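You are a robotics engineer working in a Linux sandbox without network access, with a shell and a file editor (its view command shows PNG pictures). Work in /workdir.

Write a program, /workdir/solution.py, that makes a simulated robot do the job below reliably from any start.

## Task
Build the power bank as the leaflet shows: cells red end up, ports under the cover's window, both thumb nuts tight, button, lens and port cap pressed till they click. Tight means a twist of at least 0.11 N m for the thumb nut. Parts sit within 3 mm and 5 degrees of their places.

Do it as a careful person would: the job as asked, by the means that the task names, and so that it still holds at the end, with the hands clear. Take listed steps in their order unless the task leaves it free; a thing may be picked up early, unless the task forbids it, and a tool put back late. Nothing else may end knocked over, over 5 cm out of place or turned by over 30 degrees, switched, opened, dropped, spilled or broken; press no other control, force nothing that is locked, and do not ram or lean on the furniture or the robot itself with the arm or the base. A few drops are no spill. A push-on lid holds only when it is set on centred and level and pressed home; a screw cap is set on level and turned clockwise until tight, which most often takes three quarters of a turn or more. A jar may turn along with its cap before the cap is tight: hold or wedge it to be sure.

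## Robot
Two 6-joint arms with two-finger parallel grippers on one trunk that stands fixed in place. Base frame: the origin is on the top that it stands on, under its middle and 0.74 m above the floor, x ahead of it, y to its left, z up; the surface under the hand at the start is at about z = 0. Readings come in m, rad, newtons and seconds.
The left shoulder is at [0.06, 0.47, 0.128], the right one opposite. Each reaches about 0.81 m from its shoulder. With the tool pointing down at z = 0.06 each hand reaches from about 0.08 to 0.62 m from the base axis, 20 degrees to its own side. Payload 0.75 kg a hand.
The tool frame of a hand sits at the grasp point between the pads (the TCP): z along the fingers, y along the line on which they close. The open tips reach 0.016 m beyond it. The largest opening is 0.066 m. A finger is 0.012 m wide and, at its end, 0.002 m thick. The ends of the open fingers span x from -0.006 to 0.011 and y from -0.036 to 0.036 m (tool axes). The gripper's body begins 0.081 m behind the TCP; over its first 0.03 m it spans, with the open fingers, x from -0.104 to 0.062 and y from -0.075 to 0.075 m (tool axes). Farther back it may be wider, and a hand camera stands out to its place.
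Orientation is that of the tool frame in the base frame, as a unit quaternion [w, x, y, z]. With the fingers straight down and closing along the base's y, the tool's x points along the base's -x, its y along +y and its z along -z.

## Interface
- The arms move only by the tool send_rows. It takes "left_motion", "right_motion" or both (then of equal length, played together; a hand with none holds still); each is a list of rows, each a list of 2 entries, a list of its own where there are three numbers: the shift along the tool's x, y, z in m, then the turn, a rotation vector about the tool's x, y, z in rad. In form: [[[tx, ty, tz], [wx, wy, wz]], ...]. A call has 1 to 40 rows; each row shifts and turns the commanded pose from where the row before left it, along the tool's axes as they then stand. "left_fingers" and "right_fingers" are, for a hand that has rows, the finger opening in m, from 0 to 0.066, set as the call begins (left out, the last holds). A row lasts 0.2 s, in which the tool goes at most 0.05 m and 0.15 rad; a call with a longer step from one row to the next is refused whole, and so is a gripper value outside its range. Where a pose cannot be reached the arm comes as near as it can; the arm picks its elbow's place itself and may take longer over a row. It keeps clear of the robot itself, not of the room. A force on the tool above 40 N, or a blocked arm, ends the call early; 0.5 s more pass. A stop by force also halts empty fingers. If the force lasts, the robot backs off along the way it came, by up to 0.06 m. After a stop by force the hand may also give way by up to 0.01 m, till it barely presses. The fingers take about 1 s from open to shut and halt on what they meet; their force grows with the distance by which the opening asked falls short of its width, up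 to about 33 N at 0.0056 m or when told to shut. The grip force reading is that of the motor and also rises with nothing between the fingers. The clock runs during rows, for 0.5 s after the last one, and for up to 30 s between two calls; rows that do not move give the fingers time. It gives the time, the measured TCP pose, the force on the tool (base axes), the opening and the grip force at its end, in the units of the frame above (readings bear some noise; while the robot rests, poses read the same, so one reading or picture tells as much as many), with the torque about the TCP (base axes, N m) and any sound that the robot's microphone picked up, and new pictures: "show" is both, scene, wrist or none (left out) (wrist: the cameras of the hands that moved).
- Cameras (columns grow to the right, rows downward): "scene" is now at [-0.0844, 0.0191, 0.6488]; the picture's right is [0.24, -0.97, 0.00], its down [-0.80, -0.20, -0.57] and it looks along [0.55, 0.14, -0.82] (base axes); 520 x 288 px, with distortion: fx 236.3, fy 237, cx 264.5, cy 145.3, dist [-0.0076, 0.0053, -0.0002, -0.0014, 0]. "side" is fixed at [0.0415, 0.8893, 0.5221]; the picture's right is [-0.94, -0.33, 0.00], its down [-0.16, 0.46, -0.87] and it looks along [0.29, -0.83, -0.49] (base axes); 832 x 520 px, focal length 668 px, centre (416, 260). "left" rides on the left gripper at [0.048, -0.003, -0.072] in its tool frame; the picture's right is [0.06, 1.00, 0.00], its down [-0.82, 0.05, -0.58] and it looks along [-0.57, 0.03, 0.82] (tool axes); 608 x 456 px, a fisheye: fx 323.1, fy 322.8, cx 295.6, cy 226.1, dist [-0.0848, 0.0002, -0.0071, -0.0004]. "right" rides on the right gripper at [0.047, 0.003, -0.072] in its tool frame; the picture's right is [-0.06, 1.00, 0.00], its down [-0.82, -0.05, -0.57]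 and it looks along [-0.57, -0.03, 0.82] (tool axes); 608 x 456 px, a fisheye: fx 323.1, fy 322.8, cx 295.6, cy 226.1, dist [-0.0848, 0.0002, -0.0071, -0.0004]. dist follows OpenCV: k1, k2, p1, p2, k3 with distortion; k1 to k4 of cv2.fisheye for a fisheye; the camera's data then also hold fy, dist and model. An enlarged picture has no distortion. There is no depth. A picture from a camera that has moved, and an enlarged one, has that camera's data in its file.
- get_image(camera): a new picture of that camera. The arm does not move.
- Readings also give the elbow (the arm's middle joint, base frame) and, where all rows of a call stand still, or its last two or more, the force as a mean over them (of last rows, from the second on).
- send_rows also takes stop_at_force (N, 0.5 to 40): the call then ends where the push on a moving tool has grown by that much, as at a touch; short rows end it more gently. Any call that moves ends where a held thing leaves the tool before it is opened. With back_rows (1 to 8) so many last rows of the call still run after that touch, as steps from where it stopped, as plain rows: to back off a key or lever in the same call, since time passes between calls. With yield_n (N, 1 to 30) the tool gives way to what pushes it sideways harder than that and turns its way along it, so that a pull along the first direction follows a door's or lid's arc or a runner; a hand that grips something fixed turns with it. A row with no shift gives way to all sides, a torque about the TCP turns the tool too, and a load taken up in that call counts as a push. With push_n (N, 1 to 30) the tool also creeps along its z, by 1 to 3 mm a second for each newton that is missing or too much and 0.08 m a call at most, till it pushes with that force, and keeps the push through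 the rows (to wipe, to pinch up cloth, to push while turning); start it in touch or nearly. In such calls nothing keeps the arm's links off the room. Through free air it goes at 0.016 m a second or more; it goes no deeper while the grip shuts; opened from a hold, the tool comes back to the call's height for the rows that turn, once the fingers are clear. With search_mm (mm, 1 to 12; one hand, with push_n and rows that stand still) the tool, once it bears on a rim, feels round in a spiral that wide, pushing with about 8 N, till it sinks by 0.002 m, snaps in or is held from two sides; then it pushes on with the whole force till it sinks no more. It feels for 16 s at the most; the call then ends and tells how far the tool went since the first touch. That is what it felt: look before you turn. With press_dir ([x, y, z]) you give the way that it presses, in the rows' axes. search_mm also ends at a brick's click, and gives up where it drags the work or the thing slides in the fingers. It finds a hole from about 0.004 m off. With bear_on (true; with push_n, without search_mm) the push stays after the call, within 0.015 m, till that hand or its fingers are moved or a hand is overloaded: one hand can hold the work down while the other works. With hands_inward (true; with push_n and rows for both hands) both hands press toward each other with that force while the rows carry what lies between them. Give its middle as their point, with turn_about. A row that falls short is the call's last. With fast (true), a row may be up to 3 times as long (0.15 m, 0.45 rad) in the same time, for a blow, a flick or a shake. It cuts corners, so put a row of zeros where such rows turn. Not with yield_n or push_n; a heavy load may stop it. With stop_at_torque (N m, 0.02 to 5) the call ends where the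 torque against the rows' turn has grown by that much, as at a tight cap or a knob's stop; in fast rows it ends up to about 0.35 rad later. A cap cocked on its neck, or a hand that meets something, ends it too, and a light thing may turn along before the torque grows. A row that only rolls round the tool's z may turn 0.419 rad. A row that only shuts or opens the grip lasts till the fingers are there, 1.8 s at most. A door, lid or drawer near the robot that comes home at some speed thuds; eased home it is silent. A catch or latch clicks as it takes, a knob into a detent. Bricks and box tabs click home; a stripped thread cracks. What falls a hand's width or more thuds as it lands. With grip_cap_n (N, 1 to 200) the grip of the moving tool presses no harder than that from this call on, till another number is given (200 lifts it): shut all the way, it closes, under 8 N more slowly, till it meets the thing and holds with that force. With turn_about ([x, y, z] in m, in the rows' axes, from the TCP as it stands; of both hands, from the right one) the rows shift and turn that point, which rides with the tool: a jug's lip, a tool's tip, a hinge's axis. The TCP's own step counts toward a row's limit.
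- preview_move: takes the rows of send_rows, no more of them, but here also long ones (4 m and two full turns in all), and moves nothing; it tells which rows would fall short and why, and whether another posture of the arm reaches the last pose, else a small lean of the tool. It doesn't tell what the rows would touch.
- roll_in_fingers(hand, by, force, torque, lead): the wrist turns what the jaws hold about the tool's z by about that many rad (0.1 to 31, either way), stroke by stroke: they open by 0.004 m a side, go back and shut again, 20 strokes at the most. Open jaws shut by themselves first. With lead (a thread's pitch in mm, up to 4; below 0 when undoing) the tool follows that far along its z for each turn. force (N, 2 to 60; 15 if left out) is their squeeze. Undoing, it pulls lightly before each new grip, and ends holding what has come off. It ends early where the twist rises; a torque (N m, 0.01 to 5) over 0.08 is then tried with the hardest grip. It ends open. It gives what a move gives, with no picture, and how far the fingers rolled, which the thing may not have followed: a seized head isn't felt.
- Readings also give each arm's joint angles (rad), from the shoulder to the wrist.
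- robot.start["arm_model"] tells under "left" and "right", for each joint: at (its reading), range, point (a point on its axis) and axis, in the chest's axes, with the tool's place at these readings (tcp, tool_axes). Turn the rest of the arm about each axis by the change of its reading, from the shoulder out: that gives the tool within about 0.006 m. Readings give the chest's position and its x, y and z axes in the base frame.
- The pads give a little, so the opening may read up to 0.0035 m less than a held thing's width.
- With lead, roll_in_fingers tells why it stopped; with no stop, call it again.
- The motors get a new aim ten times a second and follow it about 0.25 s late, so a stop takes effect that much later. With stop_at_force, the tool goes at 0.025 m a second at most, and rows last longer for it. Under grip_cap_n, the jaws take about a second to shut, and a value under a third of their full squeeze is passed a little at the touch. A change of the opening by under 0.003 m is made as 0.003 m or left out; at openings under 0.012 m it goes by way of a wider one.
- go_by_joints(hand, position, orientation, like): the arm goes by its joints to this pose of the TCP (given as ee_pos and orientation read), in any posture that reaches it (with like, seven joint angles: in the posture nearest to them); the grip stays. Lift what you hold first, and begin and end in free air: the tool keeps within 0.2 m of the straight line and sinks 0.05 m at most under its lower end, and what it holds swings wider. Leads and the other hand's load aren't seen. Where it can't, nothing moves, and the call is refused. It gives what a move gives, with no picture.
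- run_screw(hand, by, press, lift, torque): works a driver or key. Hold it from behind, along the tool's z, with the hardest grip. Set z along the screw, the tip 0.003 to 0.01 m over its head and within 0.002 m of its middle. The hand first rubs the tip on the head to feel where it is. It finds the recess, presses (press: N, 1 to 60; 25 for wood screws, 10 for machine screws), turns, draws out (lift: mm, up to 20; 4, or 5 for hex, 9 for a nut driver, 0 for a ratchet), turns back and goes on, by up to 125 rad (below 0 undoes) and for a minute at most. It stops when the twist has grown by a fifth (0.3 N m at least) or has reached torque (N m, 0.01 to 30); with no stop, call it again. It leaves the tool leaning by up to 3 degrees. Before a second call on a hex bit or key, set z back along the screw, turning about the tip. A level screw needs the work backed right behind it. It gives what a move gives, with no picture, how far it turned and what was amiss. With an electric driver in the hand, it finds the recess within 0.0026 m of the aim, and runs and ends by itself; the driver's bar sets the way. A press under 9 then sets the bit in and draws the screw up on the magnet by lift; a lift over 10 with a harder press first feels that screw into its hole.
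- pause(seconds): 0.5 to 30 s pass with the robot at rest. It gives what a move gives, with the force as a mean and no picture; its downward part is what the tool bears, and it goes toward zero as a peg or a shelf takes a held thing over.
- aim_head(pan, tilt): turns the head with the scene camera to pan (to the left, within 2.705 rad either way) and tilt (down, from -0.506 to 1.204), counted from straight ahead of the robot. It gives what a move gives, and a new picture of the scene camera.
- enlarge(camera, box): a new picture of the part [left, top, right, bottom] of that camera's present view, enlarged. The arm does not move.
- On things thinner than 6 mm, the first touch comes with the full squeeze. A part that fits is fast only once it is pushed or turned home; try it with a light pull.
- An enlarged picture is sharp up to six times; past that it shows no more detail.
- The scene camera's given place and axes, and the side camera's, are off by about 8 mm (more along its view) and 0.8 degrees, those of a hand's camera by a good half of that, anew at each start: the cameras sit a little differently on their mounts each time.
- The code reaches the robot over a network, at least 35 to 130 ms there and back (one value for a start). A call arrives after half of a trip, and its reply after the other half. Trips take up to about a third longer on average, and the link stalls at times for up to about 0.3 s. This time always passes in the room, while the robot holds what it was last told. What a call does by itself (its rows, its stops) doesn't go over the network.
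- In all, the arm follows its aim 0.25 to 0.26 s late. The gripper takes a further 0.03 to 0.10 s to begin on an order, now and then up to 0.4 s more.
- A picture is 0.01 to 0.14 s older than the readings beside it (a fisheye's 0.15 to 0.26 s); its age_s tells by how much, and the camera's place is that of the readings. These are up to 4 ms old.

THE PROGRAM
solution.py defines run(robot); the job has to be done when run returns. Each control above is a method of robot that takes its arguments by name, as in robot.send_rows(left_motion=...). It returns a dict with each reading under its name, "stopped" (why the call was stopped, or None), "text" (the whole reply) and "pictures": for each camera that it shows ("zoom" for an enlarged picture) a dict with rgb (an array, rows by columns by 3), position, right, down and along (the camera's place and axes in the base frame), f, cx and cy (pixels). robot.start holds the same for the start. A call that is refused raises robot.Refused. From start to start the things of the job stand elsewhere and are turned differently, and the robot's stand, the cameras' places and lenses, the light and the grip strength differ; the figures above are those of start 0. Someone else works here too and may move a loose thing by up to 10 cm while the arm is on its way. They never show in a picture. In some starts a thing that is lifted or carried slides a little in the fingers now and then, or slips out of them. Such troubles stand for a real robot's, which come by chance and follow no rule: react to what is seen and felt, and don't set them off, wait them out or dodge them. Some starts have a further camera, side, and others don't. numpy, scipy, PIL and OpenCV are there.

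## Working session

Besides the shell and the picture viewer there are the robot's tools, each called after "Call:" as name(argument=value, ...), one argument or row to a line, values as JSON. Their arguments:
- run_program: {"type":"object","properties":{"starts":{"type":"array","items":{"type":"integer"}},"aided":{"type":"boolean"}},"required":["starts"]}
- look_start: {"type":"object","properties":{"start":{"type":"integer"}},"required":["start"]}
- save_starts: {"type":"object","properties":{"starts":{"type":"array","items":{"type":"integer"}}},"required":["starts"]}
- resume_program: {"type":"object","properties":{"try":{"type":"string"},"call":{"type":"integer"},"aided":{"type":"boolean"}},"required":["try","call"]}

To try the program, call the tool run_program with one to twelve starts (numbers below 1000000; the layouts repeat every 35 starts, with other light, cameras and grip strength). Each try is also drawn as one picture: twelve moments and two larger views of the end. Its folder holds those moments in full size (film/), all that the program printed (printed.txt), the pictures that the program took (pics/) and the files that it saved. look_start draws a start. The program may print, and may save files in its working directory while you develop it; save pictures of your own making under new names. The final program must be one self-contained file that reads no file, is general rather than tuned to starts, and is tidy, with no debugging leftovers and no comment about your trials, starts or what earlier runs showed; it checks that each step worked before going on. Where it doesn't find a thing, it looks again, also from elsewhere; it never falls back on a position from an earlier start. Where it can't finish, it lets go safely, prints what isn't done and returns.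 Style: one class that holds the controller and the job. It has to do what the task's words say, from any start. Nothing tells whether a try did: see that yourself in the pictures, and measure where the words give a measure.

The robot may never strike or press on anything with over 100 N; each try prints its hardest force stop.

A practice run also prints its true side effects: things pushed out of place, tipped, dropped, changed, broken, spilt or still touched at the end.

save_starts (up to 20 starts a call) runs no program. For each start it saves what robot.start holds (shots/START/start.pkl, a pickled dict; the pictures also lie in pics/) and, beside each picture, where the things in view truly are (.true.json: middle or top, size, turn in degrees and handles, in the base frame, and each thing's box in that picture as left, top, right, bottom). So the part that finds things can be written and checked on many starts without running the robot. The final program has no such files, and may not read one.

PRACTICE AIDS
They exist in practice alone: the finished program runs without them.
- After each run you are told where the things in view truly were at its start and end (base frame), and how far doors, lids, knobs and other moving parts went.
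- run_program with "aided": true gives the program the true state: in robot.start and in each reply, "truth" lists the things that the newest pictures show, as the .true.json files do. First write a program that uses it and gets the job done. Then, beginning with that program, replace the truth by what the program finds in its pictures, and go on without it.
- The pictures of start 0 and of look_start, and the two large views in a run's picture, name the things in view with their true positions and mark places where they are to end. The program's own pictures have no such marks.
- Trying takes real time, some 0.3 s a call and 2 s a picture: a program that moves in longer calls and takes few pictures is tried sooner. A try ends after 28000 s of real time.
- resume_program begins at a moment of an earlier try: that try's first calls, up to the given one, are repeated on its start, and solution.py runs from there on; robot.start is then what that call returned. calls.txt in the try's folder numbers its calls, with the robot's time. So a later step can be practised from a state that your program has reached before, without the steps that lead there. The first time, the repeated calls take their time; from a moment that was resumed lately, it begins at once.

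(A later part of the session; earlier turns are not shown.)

```bash
cd /workdir; ls; wc -l src/*.py; cat solution.py
```

```text
dev
pics
runs
shots
solution.py
src
start0
tmp
  450 src/a_geom.py
  312 src/b_kit.py
  315 src/c_ctl.py
   71 src/d_find.py
  131 src/e_plan.py
  380 src/f_hand.py
 1659 total
import sys; sys.path.insert(0,'/workdir/dev')
from harness import *
def job(b): b.build()
def run(robot): go(robot,job)
```

```bash
cd /workdir; cat src/a_geom.py
```

```text
"""Builds the power bank of the leaflet with two soft arms and their hand cameras.

All places are in the frame of the kit's mat (z up, the long sides along y). The
head camera finds the mat roughly; each hand camera then calibrates its own arm
against the mat. Every part is found by its colour and measured by fitting its
edges, once where it lies and once more in the hand.
"""
from itertools import zip_longest
from types import SimpleNamespace

import cv2
import numpy as np
from scipy.spatial import KDTree
from scipy.spatial.transform import Rotation

MM = 0.001
DEG = np.pi / 180

# ---------------------------------------------------------------- frames


def frame(place=(0, 0, 0), turn=(0, 0, 0)):
    """A rigid transform from a place and a rotation vector."""
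    pose = np.eye(4)
    pose[:3, :3] = cv2.Rodrigues(np.array(turn, float))[0]
    pose[:3, 3] = place
    return pose


def shifted(pose, x=0.0, y=0.0, z=0.0):
    return frame((x, y, z)) @ pose


def inverse(pose):
    out = np.eye(4)
    out[:3, :3] = pose[:3, :3].T
    out[:3, 3] = -out[:3, :3] @ pose[:3, 3]
    return out


def turn_of(pose):
    return Rotation.from_matrix(pose[:3, :3]).as_rotvec()


def yaw_of(pose):
    return np.arctan2(pose[1, 0] - pose[0, 1], pose[0, 0] + pose[1, 1])


def tilt_of(pose):
    return np.arccos(np.clip(pose[2, 2], -1, 1))


def gap(start, end):
    """The shift and the turn from one pose to another, in the axes they are given in."""
    return np.r_[end[:3, 3] - start[:3, 3], turn_of(end[:3, :3] @ start[:3, :3].T)]


def step(start, end):
    """The same in the axes of the first pose."""
    return gap(np.eye(4), inverse(start) @ end)


def between(start, end, part):
    shift, turn = np.split(gap(start, end) * part, 2)
    pose = frame(turn=turn) @ start
    pose[:3, 3] = start[:3, 3] + shift
    return pose


def carried(pose, points):
    return np.asarray(points) @ pose[:3, :3].T + pose[:3, 3]


def slopes(function, values):
    """The pose that a function gives and its derivative by each of the values."""
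    pose = function(values)
    columns = [gap(pose, function(values + 1e-6 * unit)) for unit in np.eye(len(values))]
    return pose, np.array(columns).T / 1e-6


def tool_pose(place, yaw, lean=0.0, tip=0.0):
    """Fingers down. At yaw 0 the camera is on the -x side; a lean lowers it."""
    return frame(place, (0, 0, yaw)) @ frame(turn=(0, np.pi - lean, 0)) @ frame(turn=(tip, 0, 0))


# ---------------------------------------------------------------- the arms

SHOULDER = np.array([0.06, 0.47, 0.1268])
UPPER_ARM = (0.05955, 0.0, 0.3)
FOREARM, HAND = 0.3, 0.1985
JOINT_LOW = np.array([-2.9, -1.7, 0.25, -2.0, 0.25, -2.95])
JOINT_HIGH = np.array([2.9, 1.15, 3.0, 2.0, 2.15, 2.95])
OPEN = 0.066
PAD = np.array([0.0025, 0.0, 0.011])      # where the fingers touch what they hold, in the tool frame
FINGER_CORNERS = np.array([(x, y, z) for z, xs, ys in ((16.5, (-4.5, 9.5), (0, 2.8)), (-28, (-24, 25), (2.5, 22)),
                                                       (-50, (-29, 30), (3.5, 27))) for x in xs for y in ys]) * MM
HAND_CORNERS = np.array([(x, y, z) for xs, ys, z in (((0.03, 0.064), 0.02, -0.068), ((-0.104, 0.062), 0.075, -0.081))
                         for x in xs for y in (ys, -ys)])


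def forward(side, q):
    pose = frame(SHOULDER * (1, side, 1), (0, 0, -side * q[0])) @ frame(turn=(0, q[1], 0))
    pose = pose @ frame(UPPER_ARM, (0, q[2], 0)) @ frame((0, 0, FOREARM), (0, 0, -side * q[3]))
    return pose @ frame(turn=(0, q[4], 0)) @ frame((0, 0, HAND), (0, 0, -side * q[5]))


def joints_for(side, pose):
    wrist = pose[:3, 3] - HAND * pose[:3, 2] - SHOULDER * (1, side, 1)
    upper, kink = np.linalg.norm(UPPER_ARM), np.arctan2(UPPER_ARM[0], UPPER_ARM[2])
    bend = np.arccos(np.clip((wrist @ wrist - upper ** 2 - FOREARM ** 2) / (2 * upper * FOREARM), -1, 1))
    heading = np.arctan2(wrist[1], wrist[0])
    shoulder = (np.arctan2(np.hypot(wrist[0], wrist[1]), wrist[2]) - kink
                - np.arctan2(FOREARM * np.sin(bend), upper + FOREARM * np.cos(bend)))
    forearm = frame(turn=(0, 0, heading)) @ frame(turn=(0, shoulder + bend + kink, 0))
    rest = forearm[:3, :3].T @ pose[:3, :3]
    return np.array([-side * heading, shoulder, bend + kink, -side * np.arctan2(rest[1, 2], rest[0, 2]),
                     np.arccos(np.clip(rest[2, 2], -1, 1)), -side * np.arctan2(rest[2, 1], -rest[2, 0])])


def friction_lag(side, q, way):
    """How far each joint stays behind its aim after moving the given way (-1, 0 or 1)."""
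    radius = np.linalg.norm((forward(side, q)[:3, 3] - SHOULDER * (1, side, 1))[:2])
    width = np.array([0.003, 0.003 + 0.038 * radius, 0.008, 0.0025, 0.004, 0.0035])
    return way * width - (0, 0.052 * radius, 0.007, 0, 0, 0)


def finger_points(opening):
    """The corners of the two fingers, in the tool frame."""
    corners = FINGER_CORNERS + (0, opening / 2, 0)
    return corners, corners * (1, -1, 1)


def foot_clearance(side, q, opening):
    """How much farther the hand is from its arm's foot than the robot demands."""
    points = carried(forward(side, q), [(0, 0, 0.03), (0, opening / 2, -0.049), (0, -opening / 2, -0.049), (-0.007, 0, -0.114)])
    return (np.linalg.norm(points - (0.052, side * SHOULDER[1], 0.039), axis=1) - (0.126, 0.159, 0.159, 0.194)).min()


def hand_distance(points, narrowest, widest):
    """How far points in the tool frame are from the hand, as its fingers go between two openings."""
    x, y, back = points[:, 0], np.abs(points[:, 1]), 0.0165 - points[:, 2]
    fingers = np.max([-back, 0.92 * (np.abs(x - PAD[0]) - 0.007 - np.minimum(0.42 * back, 0.023)),
                      narrowest / 2 - y, 0.92 * (y - widest / 2 - 0.0028 - 0.43 * back)], axis=0)
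    camera = np.max([0.0845 - back, np.abs(x - 0.047) - 0.017, y - 0.02], axis=0)
    body = np.max([0.0975 - back, np.abs(x + 0.021) - 0.083, y - 0.075], axis=0)
    return np.min([fingers, camera, body], axis=0)


# ---------------------------------------------------------------- cameras


def make_view(picture, pose, hidden=()):
    """A picture with its lens and pose. Hidden holds corner sets, in the camera's frame, of what blocks it."""
    model = picture.get("model")
    view = SimpleNamespace(
        pose=pose, any_step=0.0, model=model, dist=picture.get("dist"), rgb=np.asarray(picture["rgb"], np.uint8),
        focal=np.array([picture["f"], picture.get("fy", picture["f"])]),
        centre=np.array([picture["cx"], picture["cy"]], float))
    view.smooth = cv2.GaussianBlur(view.rgb.astype(np.float32), (0, 0), 0.7)
    view.clear = np.zeros(view.rgb.shape[:2], np.uint8)
    view.clear[3:-3, 3:-3] = 1
    if model == "fisheye":
        rows, columns = np.indices(view.clear.shape)
        view.clear[np.hypot(columns - view.centre[0], rows - view.centre[1]) > 0.92 * view.focal[0]] = 0
    for corners in hidden:
        hide(view, corners)
    return view


def hide(view, corners):
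    """Masks out what lies behind the hull of these points of the camera's frame."""
    corners = corners[corners[:, 2] > 0.01]
    if len(corners) > 2:
        order = cv2.convexHull((corners[:, :2] / corners[:, 2:]).astype(np.float32), returnPoints=False)[:, 0]
        border = np.linspace(corners[order], corners[np.roll(order, -1)], 8, endpoint=False, axis=1).reshape(-1, 3)
        cv2.fillPoly(view.clear, [np.clip(pixels(view, border, np.eye(4)), -9999, 9999).astype(np.int32)], 0)


def conceal(views, points):
    for view in views:
        hide(view, carried(inverse(view.pose), points))


def given_pose(picture):
    pose = frame(picture["position"])
    axes = np.array([picture["right"], picture["down"], picture["along"]]).T
    pose[:3, :3] = Rotation.from_matrix(axes).as_matrix()
    return pose


def pixels(view, points, pose=None):
    """Where points appear in a view."""
    local = carried(inverse(view.pose if pose is None else pose), points)
    if view.model == "fisheye":
        off_axis = np.maximum(np.hypot(local[..., 0], local[..., 1]), 1e-9)
        angle = np.minimum(np.arctan2(off_axis, local[..., 2]), 1.3)
        flat = local[..., :2] * (angle * np.polyval([*view.dist[::-1], 1], angle ** 2) / off_axis)[..., None]
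    else:
        flat = local[..., :2] / np.maximum(local[..., 2:], 1e-3)
        if view.model == "radial":
            flat = flat * np.polyval([*view.dist[1::-1], 1], np.minimum((flat ** 2).sum(-1, keepdims=True), 4))
    return flat * view.focal + view.centre


def sample(image, spots, blend=cv2.INTER_LINEAR):
    grid = spots.reshape(len(spots), -1, 2).astype(np.float32)
    return cv2.remap(image, grid, None, blend).reshape(spots.shape[:-1] + image.shape[2:])


def in_sight(view, spots):
    return sample(view.clear, spots, cv2.INTER_NEAREST) > 0


# ---------------------------------------------------------------- edges
# An edge sample is a row of twelve: its place, its direction, the way to the inside,
# and the colour by which the inside exceeds the outside.

BRIGHT = np.array([0.33, 0.33, 0.33])
REDDER = np.array([1.0, 0.0, 0.0])
WARM = np.array([0.7, 0.0, -0.7])
RED = np.array([0.7, -0.7, 0.0])
GREEN = np.array([0.0, 0.7, -0.7])
BLACK = np.array([0.0, -0.5, -0.8])
UP = np.array([0.0, 0.0, 1.0])


def edge_rows(places, directions, inward, colour):
    return np.hstack([np.broadcast_to(column, np.shape(places)) for column in (places, directions, inward, colour)])


def circle(radius, count=24, centre=(0, 0)):
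    """A plan outline: points and their outward normals."""
    angles = (np.arange(count) + 0.5) * 2 * np.pi / count
    outward = np.c_[np.cos(angles), np.sin(angles), np.zeros(count)]
    return radius * outward + (*centre, 0), outward


def rectangle(half_x, half_y, spacing=3 * MM, centre=(0, 0), corner=1 * MM):
    points, normals = [], []
    for outward, reach, half in (((1, 0), half_x, half_y), ((0, 1), half_y, half_x),
                                 ((-1, 0), half_x, half_y), ((0, -1), half_y, half_x)):
        for along in np.linspace(corner - half, half - corner, max(2, int(2 * half / spacing))):
            points.append((outward[0] * reach - outward[1] * along, outward[1] * reach + outward[0] * along, 0))
            normals.append((*outward, 0))
    return np.array(points) + (*centre, 0), np.array(normals, float)


def rim(outline, height, colour):
    points, outward = outline
    return edge_rows(points + height * UP, np.cross(UP, outward), -outward, colour)


def silhouette(outline, bottom, top, colour, eye, fillet=0.0):
    """The upper and lower border of an upright prism with rounded edges, as the eye sees it."""
    points, outward = outline
    out, borders = ((eye - points) * outward).sum(1), []
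    for height, way in ((top, 1), (bottom, -1)):
        over = way * (eye[2] - height)
        slant = np.arctan2(np.abs(out), abs(over))[:, None]
        edges = rim(outline, height, colour)
        edges[:, :3] += fillet * ((np.cos(slant) - 1) * outward + way * (np.sin(slant) - 1) * UP)
        edges[:, 6:9] -= way * UP
        borders.append(edges[(out > 0) != (over > 0)])
    return np.vstack(borders)


def flanks(radius, bottom, top, colour, eye, count=12, centre=(0, 0)):
    """The two sides of an upright cylinder, as the eye sees them."""
    toward = eye[:2] - centre
    distance = np.linalg.norm(toward)
    if distance < 1.5 * radius:
        return np.zeros((0, 12))
    angles = np.arctan2(toward[1], toward[0]) + np.arccos(radius / distance) * np.repeat((1, -1), count)
    outward = np.c_[np.cos(angles), np.sin(angles), 0 * angles]
    heights = np.tile(np.linspace(bottom, top, count), 2)[:, None]
    return edge_rows(radius * outward + (*centre, 0) + heights * UP, UP, -outward, colour)


def cylinder(radius, bottom, top, colour, eye, fillet=0.0, centre=(0, 0)):
    count = int(np.clip((top - bottom) / (1.5 * MM), 3, 20))
    return np.vstack([silhouette(circle(radius, 32, centre), bottom, top, colour, eye, fillet),
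                      flanks(radius, bottom + MM, top - MM, colour, eye, count, centre)])


def block(half_x, half_y, bottom, top, colour, eye, rounding=0.2 * MM):
    """The outline of an upright block with rounded corners, as the eye sees it."""
    edges = [silhouette(rectangle(half_x, half_y, corner=rounding + MM), bottom, top, colour, eye)]
    for corner in ((1, 1), (1, -1), (-1, 1), (-1, -1)):
        sides = flanks(rounding, bottom + MM, top - MM, colour, eye, int((top - bottom) / (3 * MM)),
                       (np.array([half_x, half_y]) - rounding) * corner)
        edges.append(sides[np.all(sides[:, 6:8] * corner < 0, axis=1)])
    return np.vstack(edges)


def clear_of(edges, eye, radius, bottom, top):
    """The samples that the eye sees neither before nor behind an upright cylinder."""
    sight = (eye - edges[:, :3]) / np.linalg.norm(eye - edges[:, :3], axis=1, keepdims=True)
    line = edges[:, None, :3] + np.linspace(-0.02, 0.02, 41)[:, None] * sight[:, None]
    return edges[~np.any((np.hypot(line[..., 0], line[..., 1]) < radius) & (line[..., 2] > bottom) & (line[..., 2] < top), axis=1)]


def past(edges, eye, half_x, half_y, height):
    """The samples that the eye sees neither before nor behind a level rectangle."""
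    crossings = edges[:, :2] + (eye[:2] - edges[:, :2]) * (height - edges[:, 2:3]) / (eye[2] - edges[:, 2:3])
    return edges[np.any(np.abs(crossings) > (half_x, half_y), axis=1)]


def placed(pose, edges):
    turn = pose[:3, :3].T
    return np.hstack([carried(pose, edges[:, :3]), edges[:, 3:6] @ turn, edges[:, 6:9] @ turn, edges[:, 9:]])


def edges_in(view, model, pose):
    """The model's samples that the view shows, with their pixels and their inward normals there."""
    camera = inverse(pose) @ view.pose
    edges = model(camera[:3, 3])
    spots = pixels(view, edges[:, :3], camera)
    seen = in_sight(view, spots) & ((edges[:, :3] - camera[:3, 3]) @ camera[:3, 2] > 0.02)
    edges, spots = edges[seen], spots[seen]
    along = pixels(view, edges[:, :3] + 1e-4 * edges[:, 3:6], camera) - spots
    inward = pixels(view, edges[:, :3] + 1e-4 * edges[:, 6:9], camera) - spots
    normals = along[:, ::-1] * (1, -1) / (np.linalg.norm(along, axis=1, keepdims=True) + 1e-12)
    return edges, spots, normals * np.sign((normals * inward).sum(1, keepdims=True))


def nearest_steps(view, edges, spots, normals, reach):
    """For each sample, how far along its normal the picture has its colour step, and whether it has one."""
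    offsets = np.arange(-np.ceil(reach) - 1.5, np.ceil(reach) + 1.6, 0.5)
    lines = spots[:, None] + offsets[:, None] * normals[:, None]
    profile = sample(view.smooth, lines)
    change, offsets = profile[:, 4:] - profile[:, :-4], offsets[2:-2]
    rise = np.maximum((change * edges[:, None, 9:]).sum(2), view.any_step * np.linalg.norm(change, axis=2))
    weighted = np.sqrt(np.maximum(rise, 0)) * np.exp(-0.3 * (offsets / reach) ** 2)
    peak = (rise[:, 1:-1] >= rise[:, :-2]) & (rise[:, 1:-1] >= rise[:, 2:])
    best = np.argmax(weighted[:, 1:-1] * peak, axis=1) + 1
    each = np.arange(len(edges))
    before, top, after = rise[each, best - 1], rise[each, best], rise[each, best + 1]
    found = peak[each, best - 1] & (top > 5)
    return offsets[best] + 0.25 * (before - after) / np.minimum(before - 2 * top + after, -1e-6), found


def edge_misses(views, model, pose, pixel_reach, reach):
    """For the samples that have an edge within reach: how each moves with the pose, its miss and
    the reach, in pixels. Also gives the number of samples in sight."""
    found_rows, total = [np.zeros((0, 8))], 0
    for view in views:
        edges, spots, normals = edges_in(view, model, pose)
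        if len(edges):
            camera = inverse(pose) @ view.pose
            width = pixel_reach + reach * view.focal[0] / np.median(np.linalg.norm(edges[:, :3] - camera[:3, 3], axis=1))
            miss, found = nearest_steps(view, edges, spots, normals, width)
            moved = pixels(view, edges[:, None, :3] + 1e-5 * np.eye(3), camera) - spots[:, None]
            slope = (moved * normals[:, None]).sum(2) / 1e-5
            found_rows.append(np.c_[slope, np.cross(edges[:, :3], slope), miss, np.full(len(miss), width)][found])
            total += len(edges)
    rows = np.vstack(found_rows)
    return rows[:, :6], rows[:, 6], rows[:, 7], total


def fit(views, model, pose, spread, reach):
    """Fits a model's pose to the views, from a pose that is off by about spread (six, in the mat's axes).

    Reach is how far off the edges may be at first. Gives the pose, the information that the pictures
    hold about it, the share of the model's samples that have an edge, and their lead over the others.
    """
    axes = np.kron(np.eye(2), pose[:3, :3])
    first, prior = pose, axes.T @ np.diag(np.asarray(spread, float) ** -2) @ axes
    for narrowing in (1, 0.7, 0.45, 0.3, 0.15, 0.05, 0):
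        rows, misses, widths, _ = edge_misses(views, model, pose, 1.5, 0.15 * MM + narrowing * reach)
        change, so_far = np.zeros(6), step(first, pose)
        for _ in range(4):
            weights = 1 / (1 + (4 * (misses - rows @ change) / widths) ** 2) / (0.3 * widths) ** 2
            information = rows.T @ (rows * weights[:, None])
            change = np.linalg.solve(information + prior, rows.T @ (weights * misses) - prior @ so_far)
        pose = pose @ frame(change[:3], change[3:])
    _, misses, widths, total = edge_misses(views, model, pose, 1.0, 0.5 * MM)
    hits = (np.abs(misses) < 0.6 * widths).sum()
    return SimpleNamespace(pose=pose, information=information, share=hits / max(total, 12), lead=2 * hits - total, count=total)


def scan(view, model, poses, reach, count=4):
    """Slides each pose over the table by up to reach and gives the poses whose edges match best."""
    distance = np.linalg.norm(poses[0][:3, 3] - view.pose[:3, 3])
    pitch = max(1.5 * distance / view.focal[0], reach / 18)
    blur = pitch * view.focal[0] / distance
    image = cv2.GaussianBlur(view.smooth, (0, 0), 0.7 * blur)
    axis = np.arange(-np.ceil(reach / pitch), np.ceil(reach / pitch) + 1) * pitch
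    shifts = np.array([(x, y, 0) for x in axis for y in axis])
    ranked = []
    for pose in poses:
        edges, _, normals = edges_in(view, model, pose)
        thin = slice(None, None, 1 + len(edges) // 250)
        edges, normals = placed(pose, edges[thin]), normals[thin]
        if len(edges) < 6:
            continue
        spots = pixels(view, edges[:, None, :3] + shifts)
        across = 1.2 * blur * normals[:, None]
        rise = ((sample(image, spots + across) - sample(image, spots - across)) * edges[:, None, 9:]).sum(2)
        score = (np.tanh(rise / 25) * in_sight(view, spots)).mean(0).reshape(len(axis), -1).astype(np.float32)
        for index in np.flatnonzero(score == cv2.dilate(score, np.ones((5, 5)))):
            ranked.append((score.flat[index], shifted(pose, *shifts[index])))
    return [pose for _, pose in sorted(ranked, key=lambda entry: -entry[0])[:count]]


def grid(low, high, grain, height=0.0):
    xs, ys = np.meshgrid(np.arange(low[0], high[0], grain), np.arange(low[1], high[1], grain), indexing="ij")
    return np.dstack([xs, ys, np.full_like(xs, height)])


def mosaic(views, places):
    """The colours of places, mostly from the nearest and steepest views, and which of the places are in sight."""
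    total, weights = 0.0, 0.0
    for view in views:
        spots, ray = pixels(view, places), view.pose[:3, 3] - places
        weight = in_sight(view, spots) * (ray @ view.pose[:3, 2] < 0) * (ray[..., 2] / (ray ** 2).sum(2)) ** 3
        total, weights = total + weight[..., None] * sample(view.smooth, spots), weights + weight
    return total / (weights[..., None] + 1e-9), weights > 0


def matches(views, model, rests, floor, count):
    """Tries a model, in each of its resting poses, all over the floor (a grid of places) and gives
    the best matches of its outline, as seen from above, with the mosaic at the outline's height."""
    grain, margin, size = floor[1, 0, 0] - floor[0, 0, 0], 50, floor.shape[:2]
    gradients, rises = {}, {}
    best, chosen = np.zeros(size, np.float32), np.zeros(size, int)
    for index, rest in enumerate(rests):
        edges = placed(rest, model(carried(inverse(rest), UP)))
        edges = edges[np.abs(edges[:, 5]) < 0.7]
        edges = edges[::1 + len(edges) // 130]
        level = round(np.median(edges[:, 2]) / (4 * MM))
        if level not in gradients:
            colours, shown = mosaic(views, floor + 4 * MM * level * UP)
            inside = cv2.erode(shown.astype(np.uint8), np.ones((3, 3)))[..., None]
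            gradients[level] = [slope * inside for slope in np.gradient(colours, axis=(0, 1))]
        score = np.zeros(size, np.float32)
        normals = np.cross(edges[:, 3:6], UP)
        normals *= np.sign((normals * edges[:, 6:9]).sum(1, keepdims=True))
        headings = np.round(np.arctan2(normals[:, 1], normals[:, 0]) / (np.pi / 8)) % 16 * np.pi / 8
        for (i, j), heading, colour in zip(np.round(edges[:, :2] / grain).astype(int) + margin, headings, edges[:, 9:]):
            key = level, heading, tuple(colour)
            if key not in rises:
                rise = (np.cos(heading) * gradients[level][0] + np.sin(heading) * gradients[level][1]) @ colour
                rises[key] = np.pad(np.tanh(rise / 12).astype(np.float32), margin)
            score += rises[key][i:i + size[0], j:j + size[1]]
        score /= len(edges)
        chosen[score > best] = index
        best = np.maximum(best, score)
    peaks = np.argwhere((best == cv2.dilate(best, np.ones((9, 9)))) & (best > 0.1))
    peaks = peaks[np.argsort(-best[tuple(peaks.T)])[:count]]
    return [(best[i, j], shifted(rests[chosen[i, j]], *floor[i, j])) for i, j in peaks]
```

```bash
cd /workdir; cat src/b_kit.py
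```

```text
# ---------------------------------------------------------------- the kit
# A part's frame lies in the middle of its underside, with z up and y along its length.

MAT_LOW, MAT_HIGH, MAT_TOP = np.array([0.208, -0.140]), np.array([0.478, 0.480]), 0.008
BASE = np.array([0.308, 0.170, 0.016])            # the middle of the base plate's top
RODS = ((0, 0.052), (0, -0.052))                  # from the middle of any part of the stack
ROD_TOP = 0.1235
HOLES = [(x * 0.0106, y * 0.0106) for x in (1, -1) for y in (-3, -1, 1, 3)]
WINDOW, BUTTON_POST, LENS_POST = (0, 0.018), (0, -0.012), (0, -0.030)
RESTS = {"plate": (0.251, 0.010, 0.020), "board": (0.331, 0.010, 0.020), "cover": (0.418, 0.010, 0.020)}
SOCKETS = [(x, y) for x in (0.248, 0.300) for y in (0.29, 0.34, 0.39, 0.44)]
PINS = [(x, -0.092) for x in (0.243, 0.288, 0.333, 0.378)]
LEANS = (0, 8, -8, 16, -16, 24, -24)              # of the hand on a part, in degrees


def bore(radius, height, eye, end):
    """The mouth of a bore in a part's top (end 1) or underside (end -1), if the eye sees it well."""
    steep = end * (eye[2] - height) > 0.35 * np.hypot(*eye[:2])
    return rim(circle(radius, 16), height, -BRIGHT)[:16 * steep]


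def cage_edges(eye):
    return np.vstack([block(23 * MM, 44 * MM, 0, 40 * MM, REDDER, eye)]
                     + [rim(circle(9.4 * MM, 14, hole), 40 * MM, -BRIGHT) for hole in HOLES])


def cell_edges(eye):
    edges = [cylinder(9 * MM, 0, 64.2 * MM, GREEN, eye, 1 * MM)]
    if eye[2] > 70 * MM:
        edges += [rim(circle(7 * MM), 64.2 * MM, RED), silhouette(circle(3.6 * MM, 16), 64.2 * MM, 65 * MM, -RED, eye)]
    return np.vstack(edges)


def plate_edges(eye):
    return np.vstack([silhouette(rectangle(22 * MM, 57 * MM), 0, 4 * MM, WARM, eye)]
                     + [rim(rectangle(4.1 * MM, 38.15 * MM, centre=(x, 0)), 4 * MM, -WARM) for x in (-0.0106, 0.0106)]
                     + [rim(circle(2.45 * MM, 10, rod), 4 * MM, -REDDER) for rod in RODS])


def spacer_edges(eye):
    ends = [bore(2.23 * MM, (5.8 + 4.8 * end) * MM, eye, end) for end in (1, -1)]
    return np.vstack([cylinder(6 * MM, 0, 11.6 * MM, REDDER, eye, 0.3 * MM), *ends])


def board_edges(eye):
    chips = (((14.1, -7.2), (5.4, 5.4), 5.6), ((0.2, -12.3), (3.9, 3.9), 7.2), ((-13.7, -23.3), (4.05, 5.05), 2.6))
    return np.vstack([silhouette(rectangle(*np.multiply(half, MM), 1.3 * MM, np.multiply(centre, MM)),
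                                 1.6 * MM, top * MM, BLACK, eye) for centre, half, top in chips]
                     + [rim(rectangle(7.1 * MM, 2.7 * MM, 1.3 * MM, (0, y)), 11.5 * MM, REDDER) for y in (0.0261, 0.0101)]
                     + [rim(circle(2.45 * MM, 12, rod), 1.6 * MM, -BRIGHT) for rod in RODS])


def case_edges(eye):
    return np.vstack([block(29 * MM, 61 * MM, 0, 92 * MM, WARM, eye, 3 * MM),
                      rim(rectangle(27 * MM, 59 * MM, corner=3 * MM), 92 * MM, -REDDER)])


def cover_edges(eye):
    return np.vstack([silhouette(rectangle(29 * MM, 61 * MM, corner=2 * MM), 0, 5 * MM, BLACK, eye, 1.2 * MM),
                      cylinder(3.05 * MM, 5.2 * MM, 10.5 * MM, BRIGHT, eye, 0.2 * MM, BUTTON_POST),
                      cylinder(4.5 * MM, 5.2 * MM, 10.5 * MM, BRIGHT, eye, 0.2 * MM, LENS_POST)])


def nut_edges(eye):
    return np.vstack([clear_of(cylinder(8.9 * MM, 3 * MM, 13 * MM, WARM, eye, 0.3 * MM), eye, 5.5 * MM, 0, 3 * MM),
                      clear_of(cylinder(5.5 * MM, 0, 3 * MM, WARM, eye, 0.2 * MM), eye, 9 * MM, 3 * MM, 13 * MM),
                      bore(2.28 * MM, 13 * MM, eye, 1), bore(2.28 * MM, 0, eye, -1)])


def cap_edges(eye):
    rib, grey = rectangle(5.9 * MM, 11.7 * MM, 2 * MM, corner=2 * MM), np.array([1.0, 0.0, -0.4])
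    flange = silhouette(rectangle(11.5 * MM, 17.9 * MM, 1.5 * MM), 4.1 * MM, 6.2 * MM, grey, eye, 0.6 * MM)
    foot = rim(rib, 6.2 * MM, -BRIGHT)
    return np.vstack([past(flange, eye, 6.4 * MM, 12.2 * MM, 15.8 * MM),
                      past(silhouette(rib, 6 * MM, 15.8 * MM, grey, eye, 1 * MM), eye, 12 * MM, 18.4 * MM, 6.2 * MM),
                      foot[((foot[:, :3] - eye) * foot[:, 6:9]).sum(1) > 0.3 * eye[2]]])


def button_edges(eye):
    return np.vstack([cylinder(6.5 * MM, 0, 12 * MM, RED, eye, 1 * MM), bore(3.2 * MM, 0, eye, -1)])


def lens_edges(eye):
    return np.vstack([cylinder(8 * MM, 0, 12 * MM, WARM, eye, 1 * MM), bore(4.7 * MM, 0, eye, -1)])


def rod_edges(eye, rods=RODS):
    """The threaded ends of the rods, with their round tips, in the base's frame."""
    edges, angles = [], np.linspace(0.05, 0.95, 12)[:, None] * np.pi
    for rod in rods:
        middle = np.array([*rod, ROD_TOP - BASE[2] - 2 * MM])
        sight = (middle - eye) / np.linalg.norm(middle - eye)
        across = np.cross(sight, UP) / np.hypot(*sight[:2])
        outward = np.cos(angles) * across + np.sin(angles) * np.cross(across, sight)
        edges += [edge_rows(middle + 2 * MM * outward, np.cross(sight, outward), -outward, BRIGHT),
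                  flanks(2 * MM, middle[2] - 9 * MM, middle[2], BRIGHT, eye, 6, rod)]
    return np.vstack(edges)


def mat_edges(eye):
    """What lies fixed on the mat before the work begins: its border, the base's contacts and rods, the plate."""
    middle, half = (MAT_LOW + MAT_HIGH) / 2, (MAT_HIGH - MAT_LOW) / 2
    border = silhouette(rectangle(*half, 8 * MM, middle, 15 * MM), 0, MAT_TOP, -GREEN, eye, 2 * MM)
    border[border[:, 6] > 0.5, 9:] = (-0.4, -0.5, 0.9)
    dots = np.vstack([rim(circle(5.1 * MM, 12, hole), 0, BRIGHT) for hole in HOLES])
    base = [dots[np.abs(dots[:, 7]) < 0.8]] + [flanks(2 * MM, 0.03, 0.1, WARM, eye - BASE, 16, rod) for rod in RODS]
    return np.vstack([border, placed(frame(BASE), np.vstack(base)),
                      placed(frame(RESTS["plate"]), plate_edges(eye - RESTS["plate"]))])


def skin(outline, bottom, top, spacing=4 * MM):
    """Points on the sides of an upright prism."""
    return np.vstack([outline[0] + height * UP for height in np.linspace(bottom, top, int((top - bottom) / spacing) + 2)])


def grip(width, height, angle, along=0.0, pad=PAD, yaw=-90):
    """The hand's pose on a part, closing along the part's x and leaning from its z by an angle, and what speaks against it."""
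    return SimpleNamespace(pose=tool_pose((0, along, height), yaw * DEG, angle * DEG) @ frame(-np.array(pad)), width=width,
                           cost=0.03 * abs(along) + 0.2 * (pad[2] - PAD[2]) + 0.3 * abs(pad[0] - PAD[0]))


def kind(name, edges, size, height, width=None, squeeze=33, turns=None, hue=None, slack=0, leans=LEANS):
    """A kind of part. Size is a diameter and a height, or three lengths, in mm. The fingers take it at height and
    span width there. Turns is how many times round it looks the same, hue its shares of red, green and blue,
    and slack how far from its middle it may be held."""
    size, round_part = np.array(size) * MM, len(size) == 2
    outline = circle(size[0] / 2, 20) if round_part else rectangle(*size[:2] / 2, corner=0)
    flips = [frame((0, 0, size[-1]), (0, np.pi, 0))] * (edges is spacer_edges)
    turns, width = turns or (24 if round_part else 2), width * MM if width else size[0]
    return SimpleNamespace(
        name=name, edges=edges, round=round_part, height=size[-1], half=size[[0, -2]] / 2, hue=hue,
        width=width, squeeze=squeeze, skin=skin(outline, 0, size[-1]),
        alike=[flip @ frame(turn=(0, 0, 2 * np.pi * turn / turns)) for flip in [np.eye(4)] + flips for turn in range(turns)],
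        grips=[grip(width, (height + (height > 5) * abs(lean) / 16) * MM, lean, along * MM, yaw=yaw)
               for along in sorted({0, slack, -slack}) for lean in leans for yaw in (-90, 90)[:1 + (turns == 1)]]
        + [grip(width, height * MM, 0, pad=PAD + (aside, 0, 0)) for aside in (-2.5 * MM, 2.5 * MM) if round_part])


CAGE = kind("cage", cage_edges, (46, 88, 40), 32, slack=21)
CELL = kind("cell", cell_edges, (18, 65), 59, leans=(0, 8, 16, 24))      # the camera has to see its side
PLATE = kind("plate", plate_edges, (44, 114, 4), 2)
SPACER = kind("spacer", spacer_edges, (12, 11.6), 7.5, hue=(33, 33, 33))
BOARD = kind("board", board_edges, (44, 114, 1.6), 0.8, turns=1)
CASE = kind("case", case_edges, (58, 122, 92), 82, squeeze=15, slack=25)
COVER = kind("cover", cover_edges, (58, 122, 5), 2.5, turns=1)
NUT = kind("thumb nut", nut_edges, (18, 13), 9, hue=(46, 38, 15))
CAP = kind("port cap", cap_edges, (23, 36, 16), 13, width=12, hue=(29, 32, 38))
BUTTON = kind("button", button_edges, (13, 12), 7.5, hue=(60, 20, 20))
LENS = kind("lens", lens_edges, (16, 12), 7.5, hue=(42, 39, 18))
NUT.skin = np.vstack([skin(circle(5.5 * MM, 20), 0, 0)[:20], skin(circle(9 * MM, 20), 3 * MM, NUT.height)])
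CAP.grips += [grip(24 * MM, (13 + abs(lean) / 16) * MM, lean, yaw=0) for lean in LEANS]      # along its rib, to get it out of a tight place
for flat in (PLATE, BOARD, COVER):                                        # by the very tips, if it lies off its rests
    flat.grips += [grip(flat.width, 0.4 * flat.height, 0, pad=(PAD[0], 0, 0.0162 - 0.4 * flat.height), yaw=yaw) for yaw in (-90, 90)]
SCREWING = grip(NUT.width, 10.5 * MM, 0, pad=PAD * UP)                    # the nut on the axis of the wrist


def resting(kind, yaw, tilt=0, lift=0.0):
    """A part's pose with its middle over the origin and its lowest point at the lift. Angles are in degrees."""
    pose = frame(turn=(0, 0, yaw * DEG)) @ frame(turn=(tilt * DEG, 0, 0)) @ frame(-kind.height / 2 * UP)
    return shifted(pose, z=lift - carried(pose, kind.skin)[:, 2].min())


def standing(kind, lifts=(0.0,)):
    return [resting(kind, yaw, 0, lift) for lift in lifts for yaw in range(0, 360 // len(kind.alike), 15 if kind.round else 4)]


def toppled(kind, tilt=90, spacing=30):
    return [resting(kind, yaw, tilt) for yaw in range(0, 360, spacing)]


def middle_of(kind, pose):
    return carried(pose, kind.height / 2 * UP)


def turning_grips(kind, angles, anywhere=False):
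    """Grips across a round part that does not stand, some with the very ends of the fingers. A cell is taken
    near its red end to stand it up, and anywhere to shift it."""
    waists, reaches = [0.008 if kind is NUT else kind.height / 2], (0.011, 0.014, 0.0165)
    if kind is CELL:
        waists, reaches = (0.033, 0.02, 0.046, 0.006, 0.059) if anywhere else [0.046], (0.011, 0.0135)
    grips = [grip(kind.width, waist, way * angle, pad=(PAD[0], 0, reach))
             for waist in waists for angle in angles for way in (1, -1) for reach in reaches]
    for each in grips:
        each.cost += 0.03 * abs(carried(each.pose, PAD)[2] - waists[0])
    return grips


# What is sought, from large to small: a kind, the ways it may rest, its hue, and whether it takes a close look.
SOUGHT = ([(kind, standing(kind), None, False) for kind in (CASE, CAGE)]
          + [(kind, standing(kind, (0.012, 0.0)), None, False) for kind in (COVER, PLATE, BOARD)]
          + [(CELL, standing(CELL), None, False), (CELL, toppled(CELL, 90, 6)[:30], (23, 47, 29), True),
             (CAP, standing(CAP)[::2], CAP.hue, True)]
          + [(kind, standing(kind) + toppled(kind), kind.hue, True) for kind in (BUTTON, LENS, NUT, SPACER)])

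# What stands on the mat for good: the rods, the base in its nest, the sockets, rests and pins, and the mat's edge.
# Beside it: the phones and their cables.
FIXTURES = np.vstack(
    [skin(circle(2 * MM, 6, BASE[:2] + rod), BASE[2], ROD_TOP) for rod in RODS]
    + [skin(rectangle(0.04, 0.072, centre=BASE[:2]), MAT_TOP, 0.02)]
    + [skin(circle(0.012, 20, socket), MAT_TOP, 0.024, 0.01) for socket in SOCKETS]
    + [skin(rectangle(0.013, 0.003, centre=(x, y + end)), MAT_TOP, z) for x, y, z in RESTS.values() for end in (-0.034, 0.034)]
    + [skin(circle(2 * MM, 6, pin), MAT_TOP, 0.017) for pin in PINS]
    + [rectangle(*(MAT_HIGH - MAT_LOW) / 2 - inset, 2 * MM, (MAT_HIGH + MAT_LOW) / 2)[0] + (MAT_TOP - drop) * UP
       for inset, drop in ((0, 2 * MM), (2 * MM, 0))]
    + [skin(rectangle(0.09, 0.04, 0.006, (0.52, -0.206)), 0.004, 0.026, 0.008),
       skin(rectangle(0.095, 0.04, 0.005, (0.295, -0.213)), 0.003, 0.005)])
LETTERING = skin(rectangle(0.006, 0.08, centre=(0.22, 0.17)), MAT_TOP, MAT_TOP)
ARM_FOOT = np.vstack([skin(circle(0.1, 90), 0.004, 0.02, 0.01), skin(circle(0.06, 50), 0.02, 0.15, 0.01)])


def floor_under(points):
    return MAT_TOP * np.all((points[..., :2] > MAT_LOW) & (points[..., :2] < MAT_HIGH), axis=-1)


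def before_leaflet(points):
    """How far points are in front of the leaflet, which leans back behind the mat."""
    return 0.88 * (0.495 - points[:, 0]) + 0.47 * points[:, 2]


def settled(kind, pose):
    """The pose, put level and down on the floor where it is nearly so."""
    tilt, level = tilt_of(pose) / DEG, 90 * round(tilt_of(pose) / DEG / 90)
    if abs(tilt - level) < 7:
        tilt = level
    elif not kind.round:
        return pose
    rest = resting(kind, (np.arctan2(pose[0, 2], -pose[1, 2]) if kind.round else yaw_of(pose)) / DEG, tilt)
    place = np.subtract(*(carried(each, 0.8 * kind.height * UP) for each in (pose, rest)))
    place[2] = next((floor for floor in (0, MAT_TOP) if abs(place[2] - floor) < 2.5 * MM), place[2])
    return shifted(rest, *place)


def stage(kind, place, height, entry, guide=None, drop=0, crowd=0):
    """A step of the leaflet. Heights are in mm over the base plate: that of the part's underside at the end, and
    where it first meets its guide. Guide gives the edges, in the base's frame, that show past the held part.
    A part with a drop is let go that much above its seat, where the fingers have no room. Crowd is how far
    its neighbours rise above the entry, and bite how far it has to sink to count as in."""
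    return SimpleNamespace(kind=kind, seat=frame((*place, height * MM)), entry=(entry - height) * MM, guide=guide,
                           drop=drop * MM, crowd=crowd * MM, bite=(4.5 if kind is CELL else 0.4 * min(entry - height, 8)) * MM)


def hole_guide(hole):
    return lambda eye: rim(circle(9.4 * MM, 40, hole), 40 * MM, -BRIGHT)


def rod_guide(rod):
    return lambda eye: rod_edges(eye, [rod])


def cover_guide(eye):
    return placed(frame(92 * MM * UP), cover_edges(eye - 92 * MM * UP))


STAGES = ([stage(CAGE, (0, 0), 0, 5)]
          + [stage(CELL, hole, 0, 40, hole_guide(hole), drop=12, crowd=25) for hole in HOLES]
          + [stage(PLATE, (0, 0), 65, 107.5)]
          + [stage(SPACER, rod, 69, 107.5, rod_guide(rod)) for rod in RODS]
          + [stage(BOARD, (0, 0), 80.6, 107.5), stage(CASE, (0, 0), 0, 82.5), stage(COVER, (0, 0), 92, 107.5, drop=7.5)]
          + [stage(NUT, rod, 97, 107.5, rod_guide(rod), drop=5) for rod in RODS]
          + [stage(BUTTON, BUTTON_POST, 97, 103, cover_guide), stage(LENS, LENS_POST, 97, 103, cover_guide, crowd=7),
             stage(CAP, WINDOW, 93, 97, cover_guide, crowd=13)])
SNAPPING = (BUTTON, LENS, CAP)


# ---------------------------------------------------------------- telling the parts


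def same_place(part, kind, pose, tolerance):
    return np.linalg.norm((middle_of(part.kind, part.pose) - middle_of(kind, pose))[:2]) < tolerance


def loose_part(kind, found):
    """The part that a fit shows, if the fit is good."""
    return SimpleNamespace(kind=kind, pose=settled(kind, found.pose), sure=True) if found.share > 0.52 else None


def likeness(views, kind, pose, hue):
    """How well the colour of a part's upper side agrees with a hue, from 0 to 1."""
    points = carried(pose, kind.skin)
    points = points[points[:, 2] > points[:, 2].max() - 2 * MM]
    colour = np.median(mosaic(views, 0.35 * points.mean(0) + 0.65 * points[None])[0][0], axis=0)
    return np.exp(-np.sum((100 * colour / (colour.sum() + 1) - hue) ** 2) / 150)


def candidates(views, kind, rests, hue, floor, count):
    """The likeliest poses for so many parts of a kind, with a few to spare."""
    if not count:
        return []
    rated = [(score * (likeness(views, kind, pose, hue) if hue else 1), pose)
             for score, pose in matches(views, kind.edges, rests, floor, 30 if hue else count + 2)]
    return [pose for score, pose in sorted(rated, key=lambda entry: -entry[0])[:count + 3] if score > (0.35 if hue else 0.25)]


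def identify(views, kind, pose, note):
    """Tries the ways in which a part, or one of a like colour, may rest at about this pose, and gives the best."""
    guesses, middle = [], middle_of(kind, pose)
    floors = {float(floor_under(middle + 0.008 * side)) for side in np.r_[np.eye(3), -np.eye(3)]}
    for each in (NUT, LENS) if kind is NUT or kind is LENS else (kind,):
        if each is CELL:
            rests = [resting(each, np.arctan2(pose[0, 2], -pose[1, 2]) / DEG + turn, 90) for turn in (0, 180)] + standing(each)
        elif each.round:
            rests = standing(each) + toppled(each) + [resting(each, 0, 180)] + toppled(each, 43, 45) * (each is NUT)
        else:
            rests = [resting(each, yaw_of(pose) / DEG + turn) for turn in (-8, 0, 8)]
        for rest in rests:
            for floor in floors:
                for start in scan(views[0], each.edges, [shifted(rest, *middle[:2], floor)], 6 * MM, 1):
                    guesses.append((each, fit(views, each.edges, start, (0.003, 0.003, 0.0015, 0.06, 0.06, 0.2), 1.5 * MM)))
    guesses.sort(key=lambda guess: -guess[1].lead)
    note("identify", kind.name, middle * 1000, ["%s t%.0f y%.0f z%.0f %.2f %d" % (k.name[:4], tilt_of(f.pose) / DEG, np.arctan2(f.pose[0, 2], -f.pose[1, 2]) / DEG, 1000 * middle_of(k, f.pose)[2], f.share, f.lead) for k, f in guesses[:5]])
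    return loose_part(*guesses[0]) if guesses else None
```

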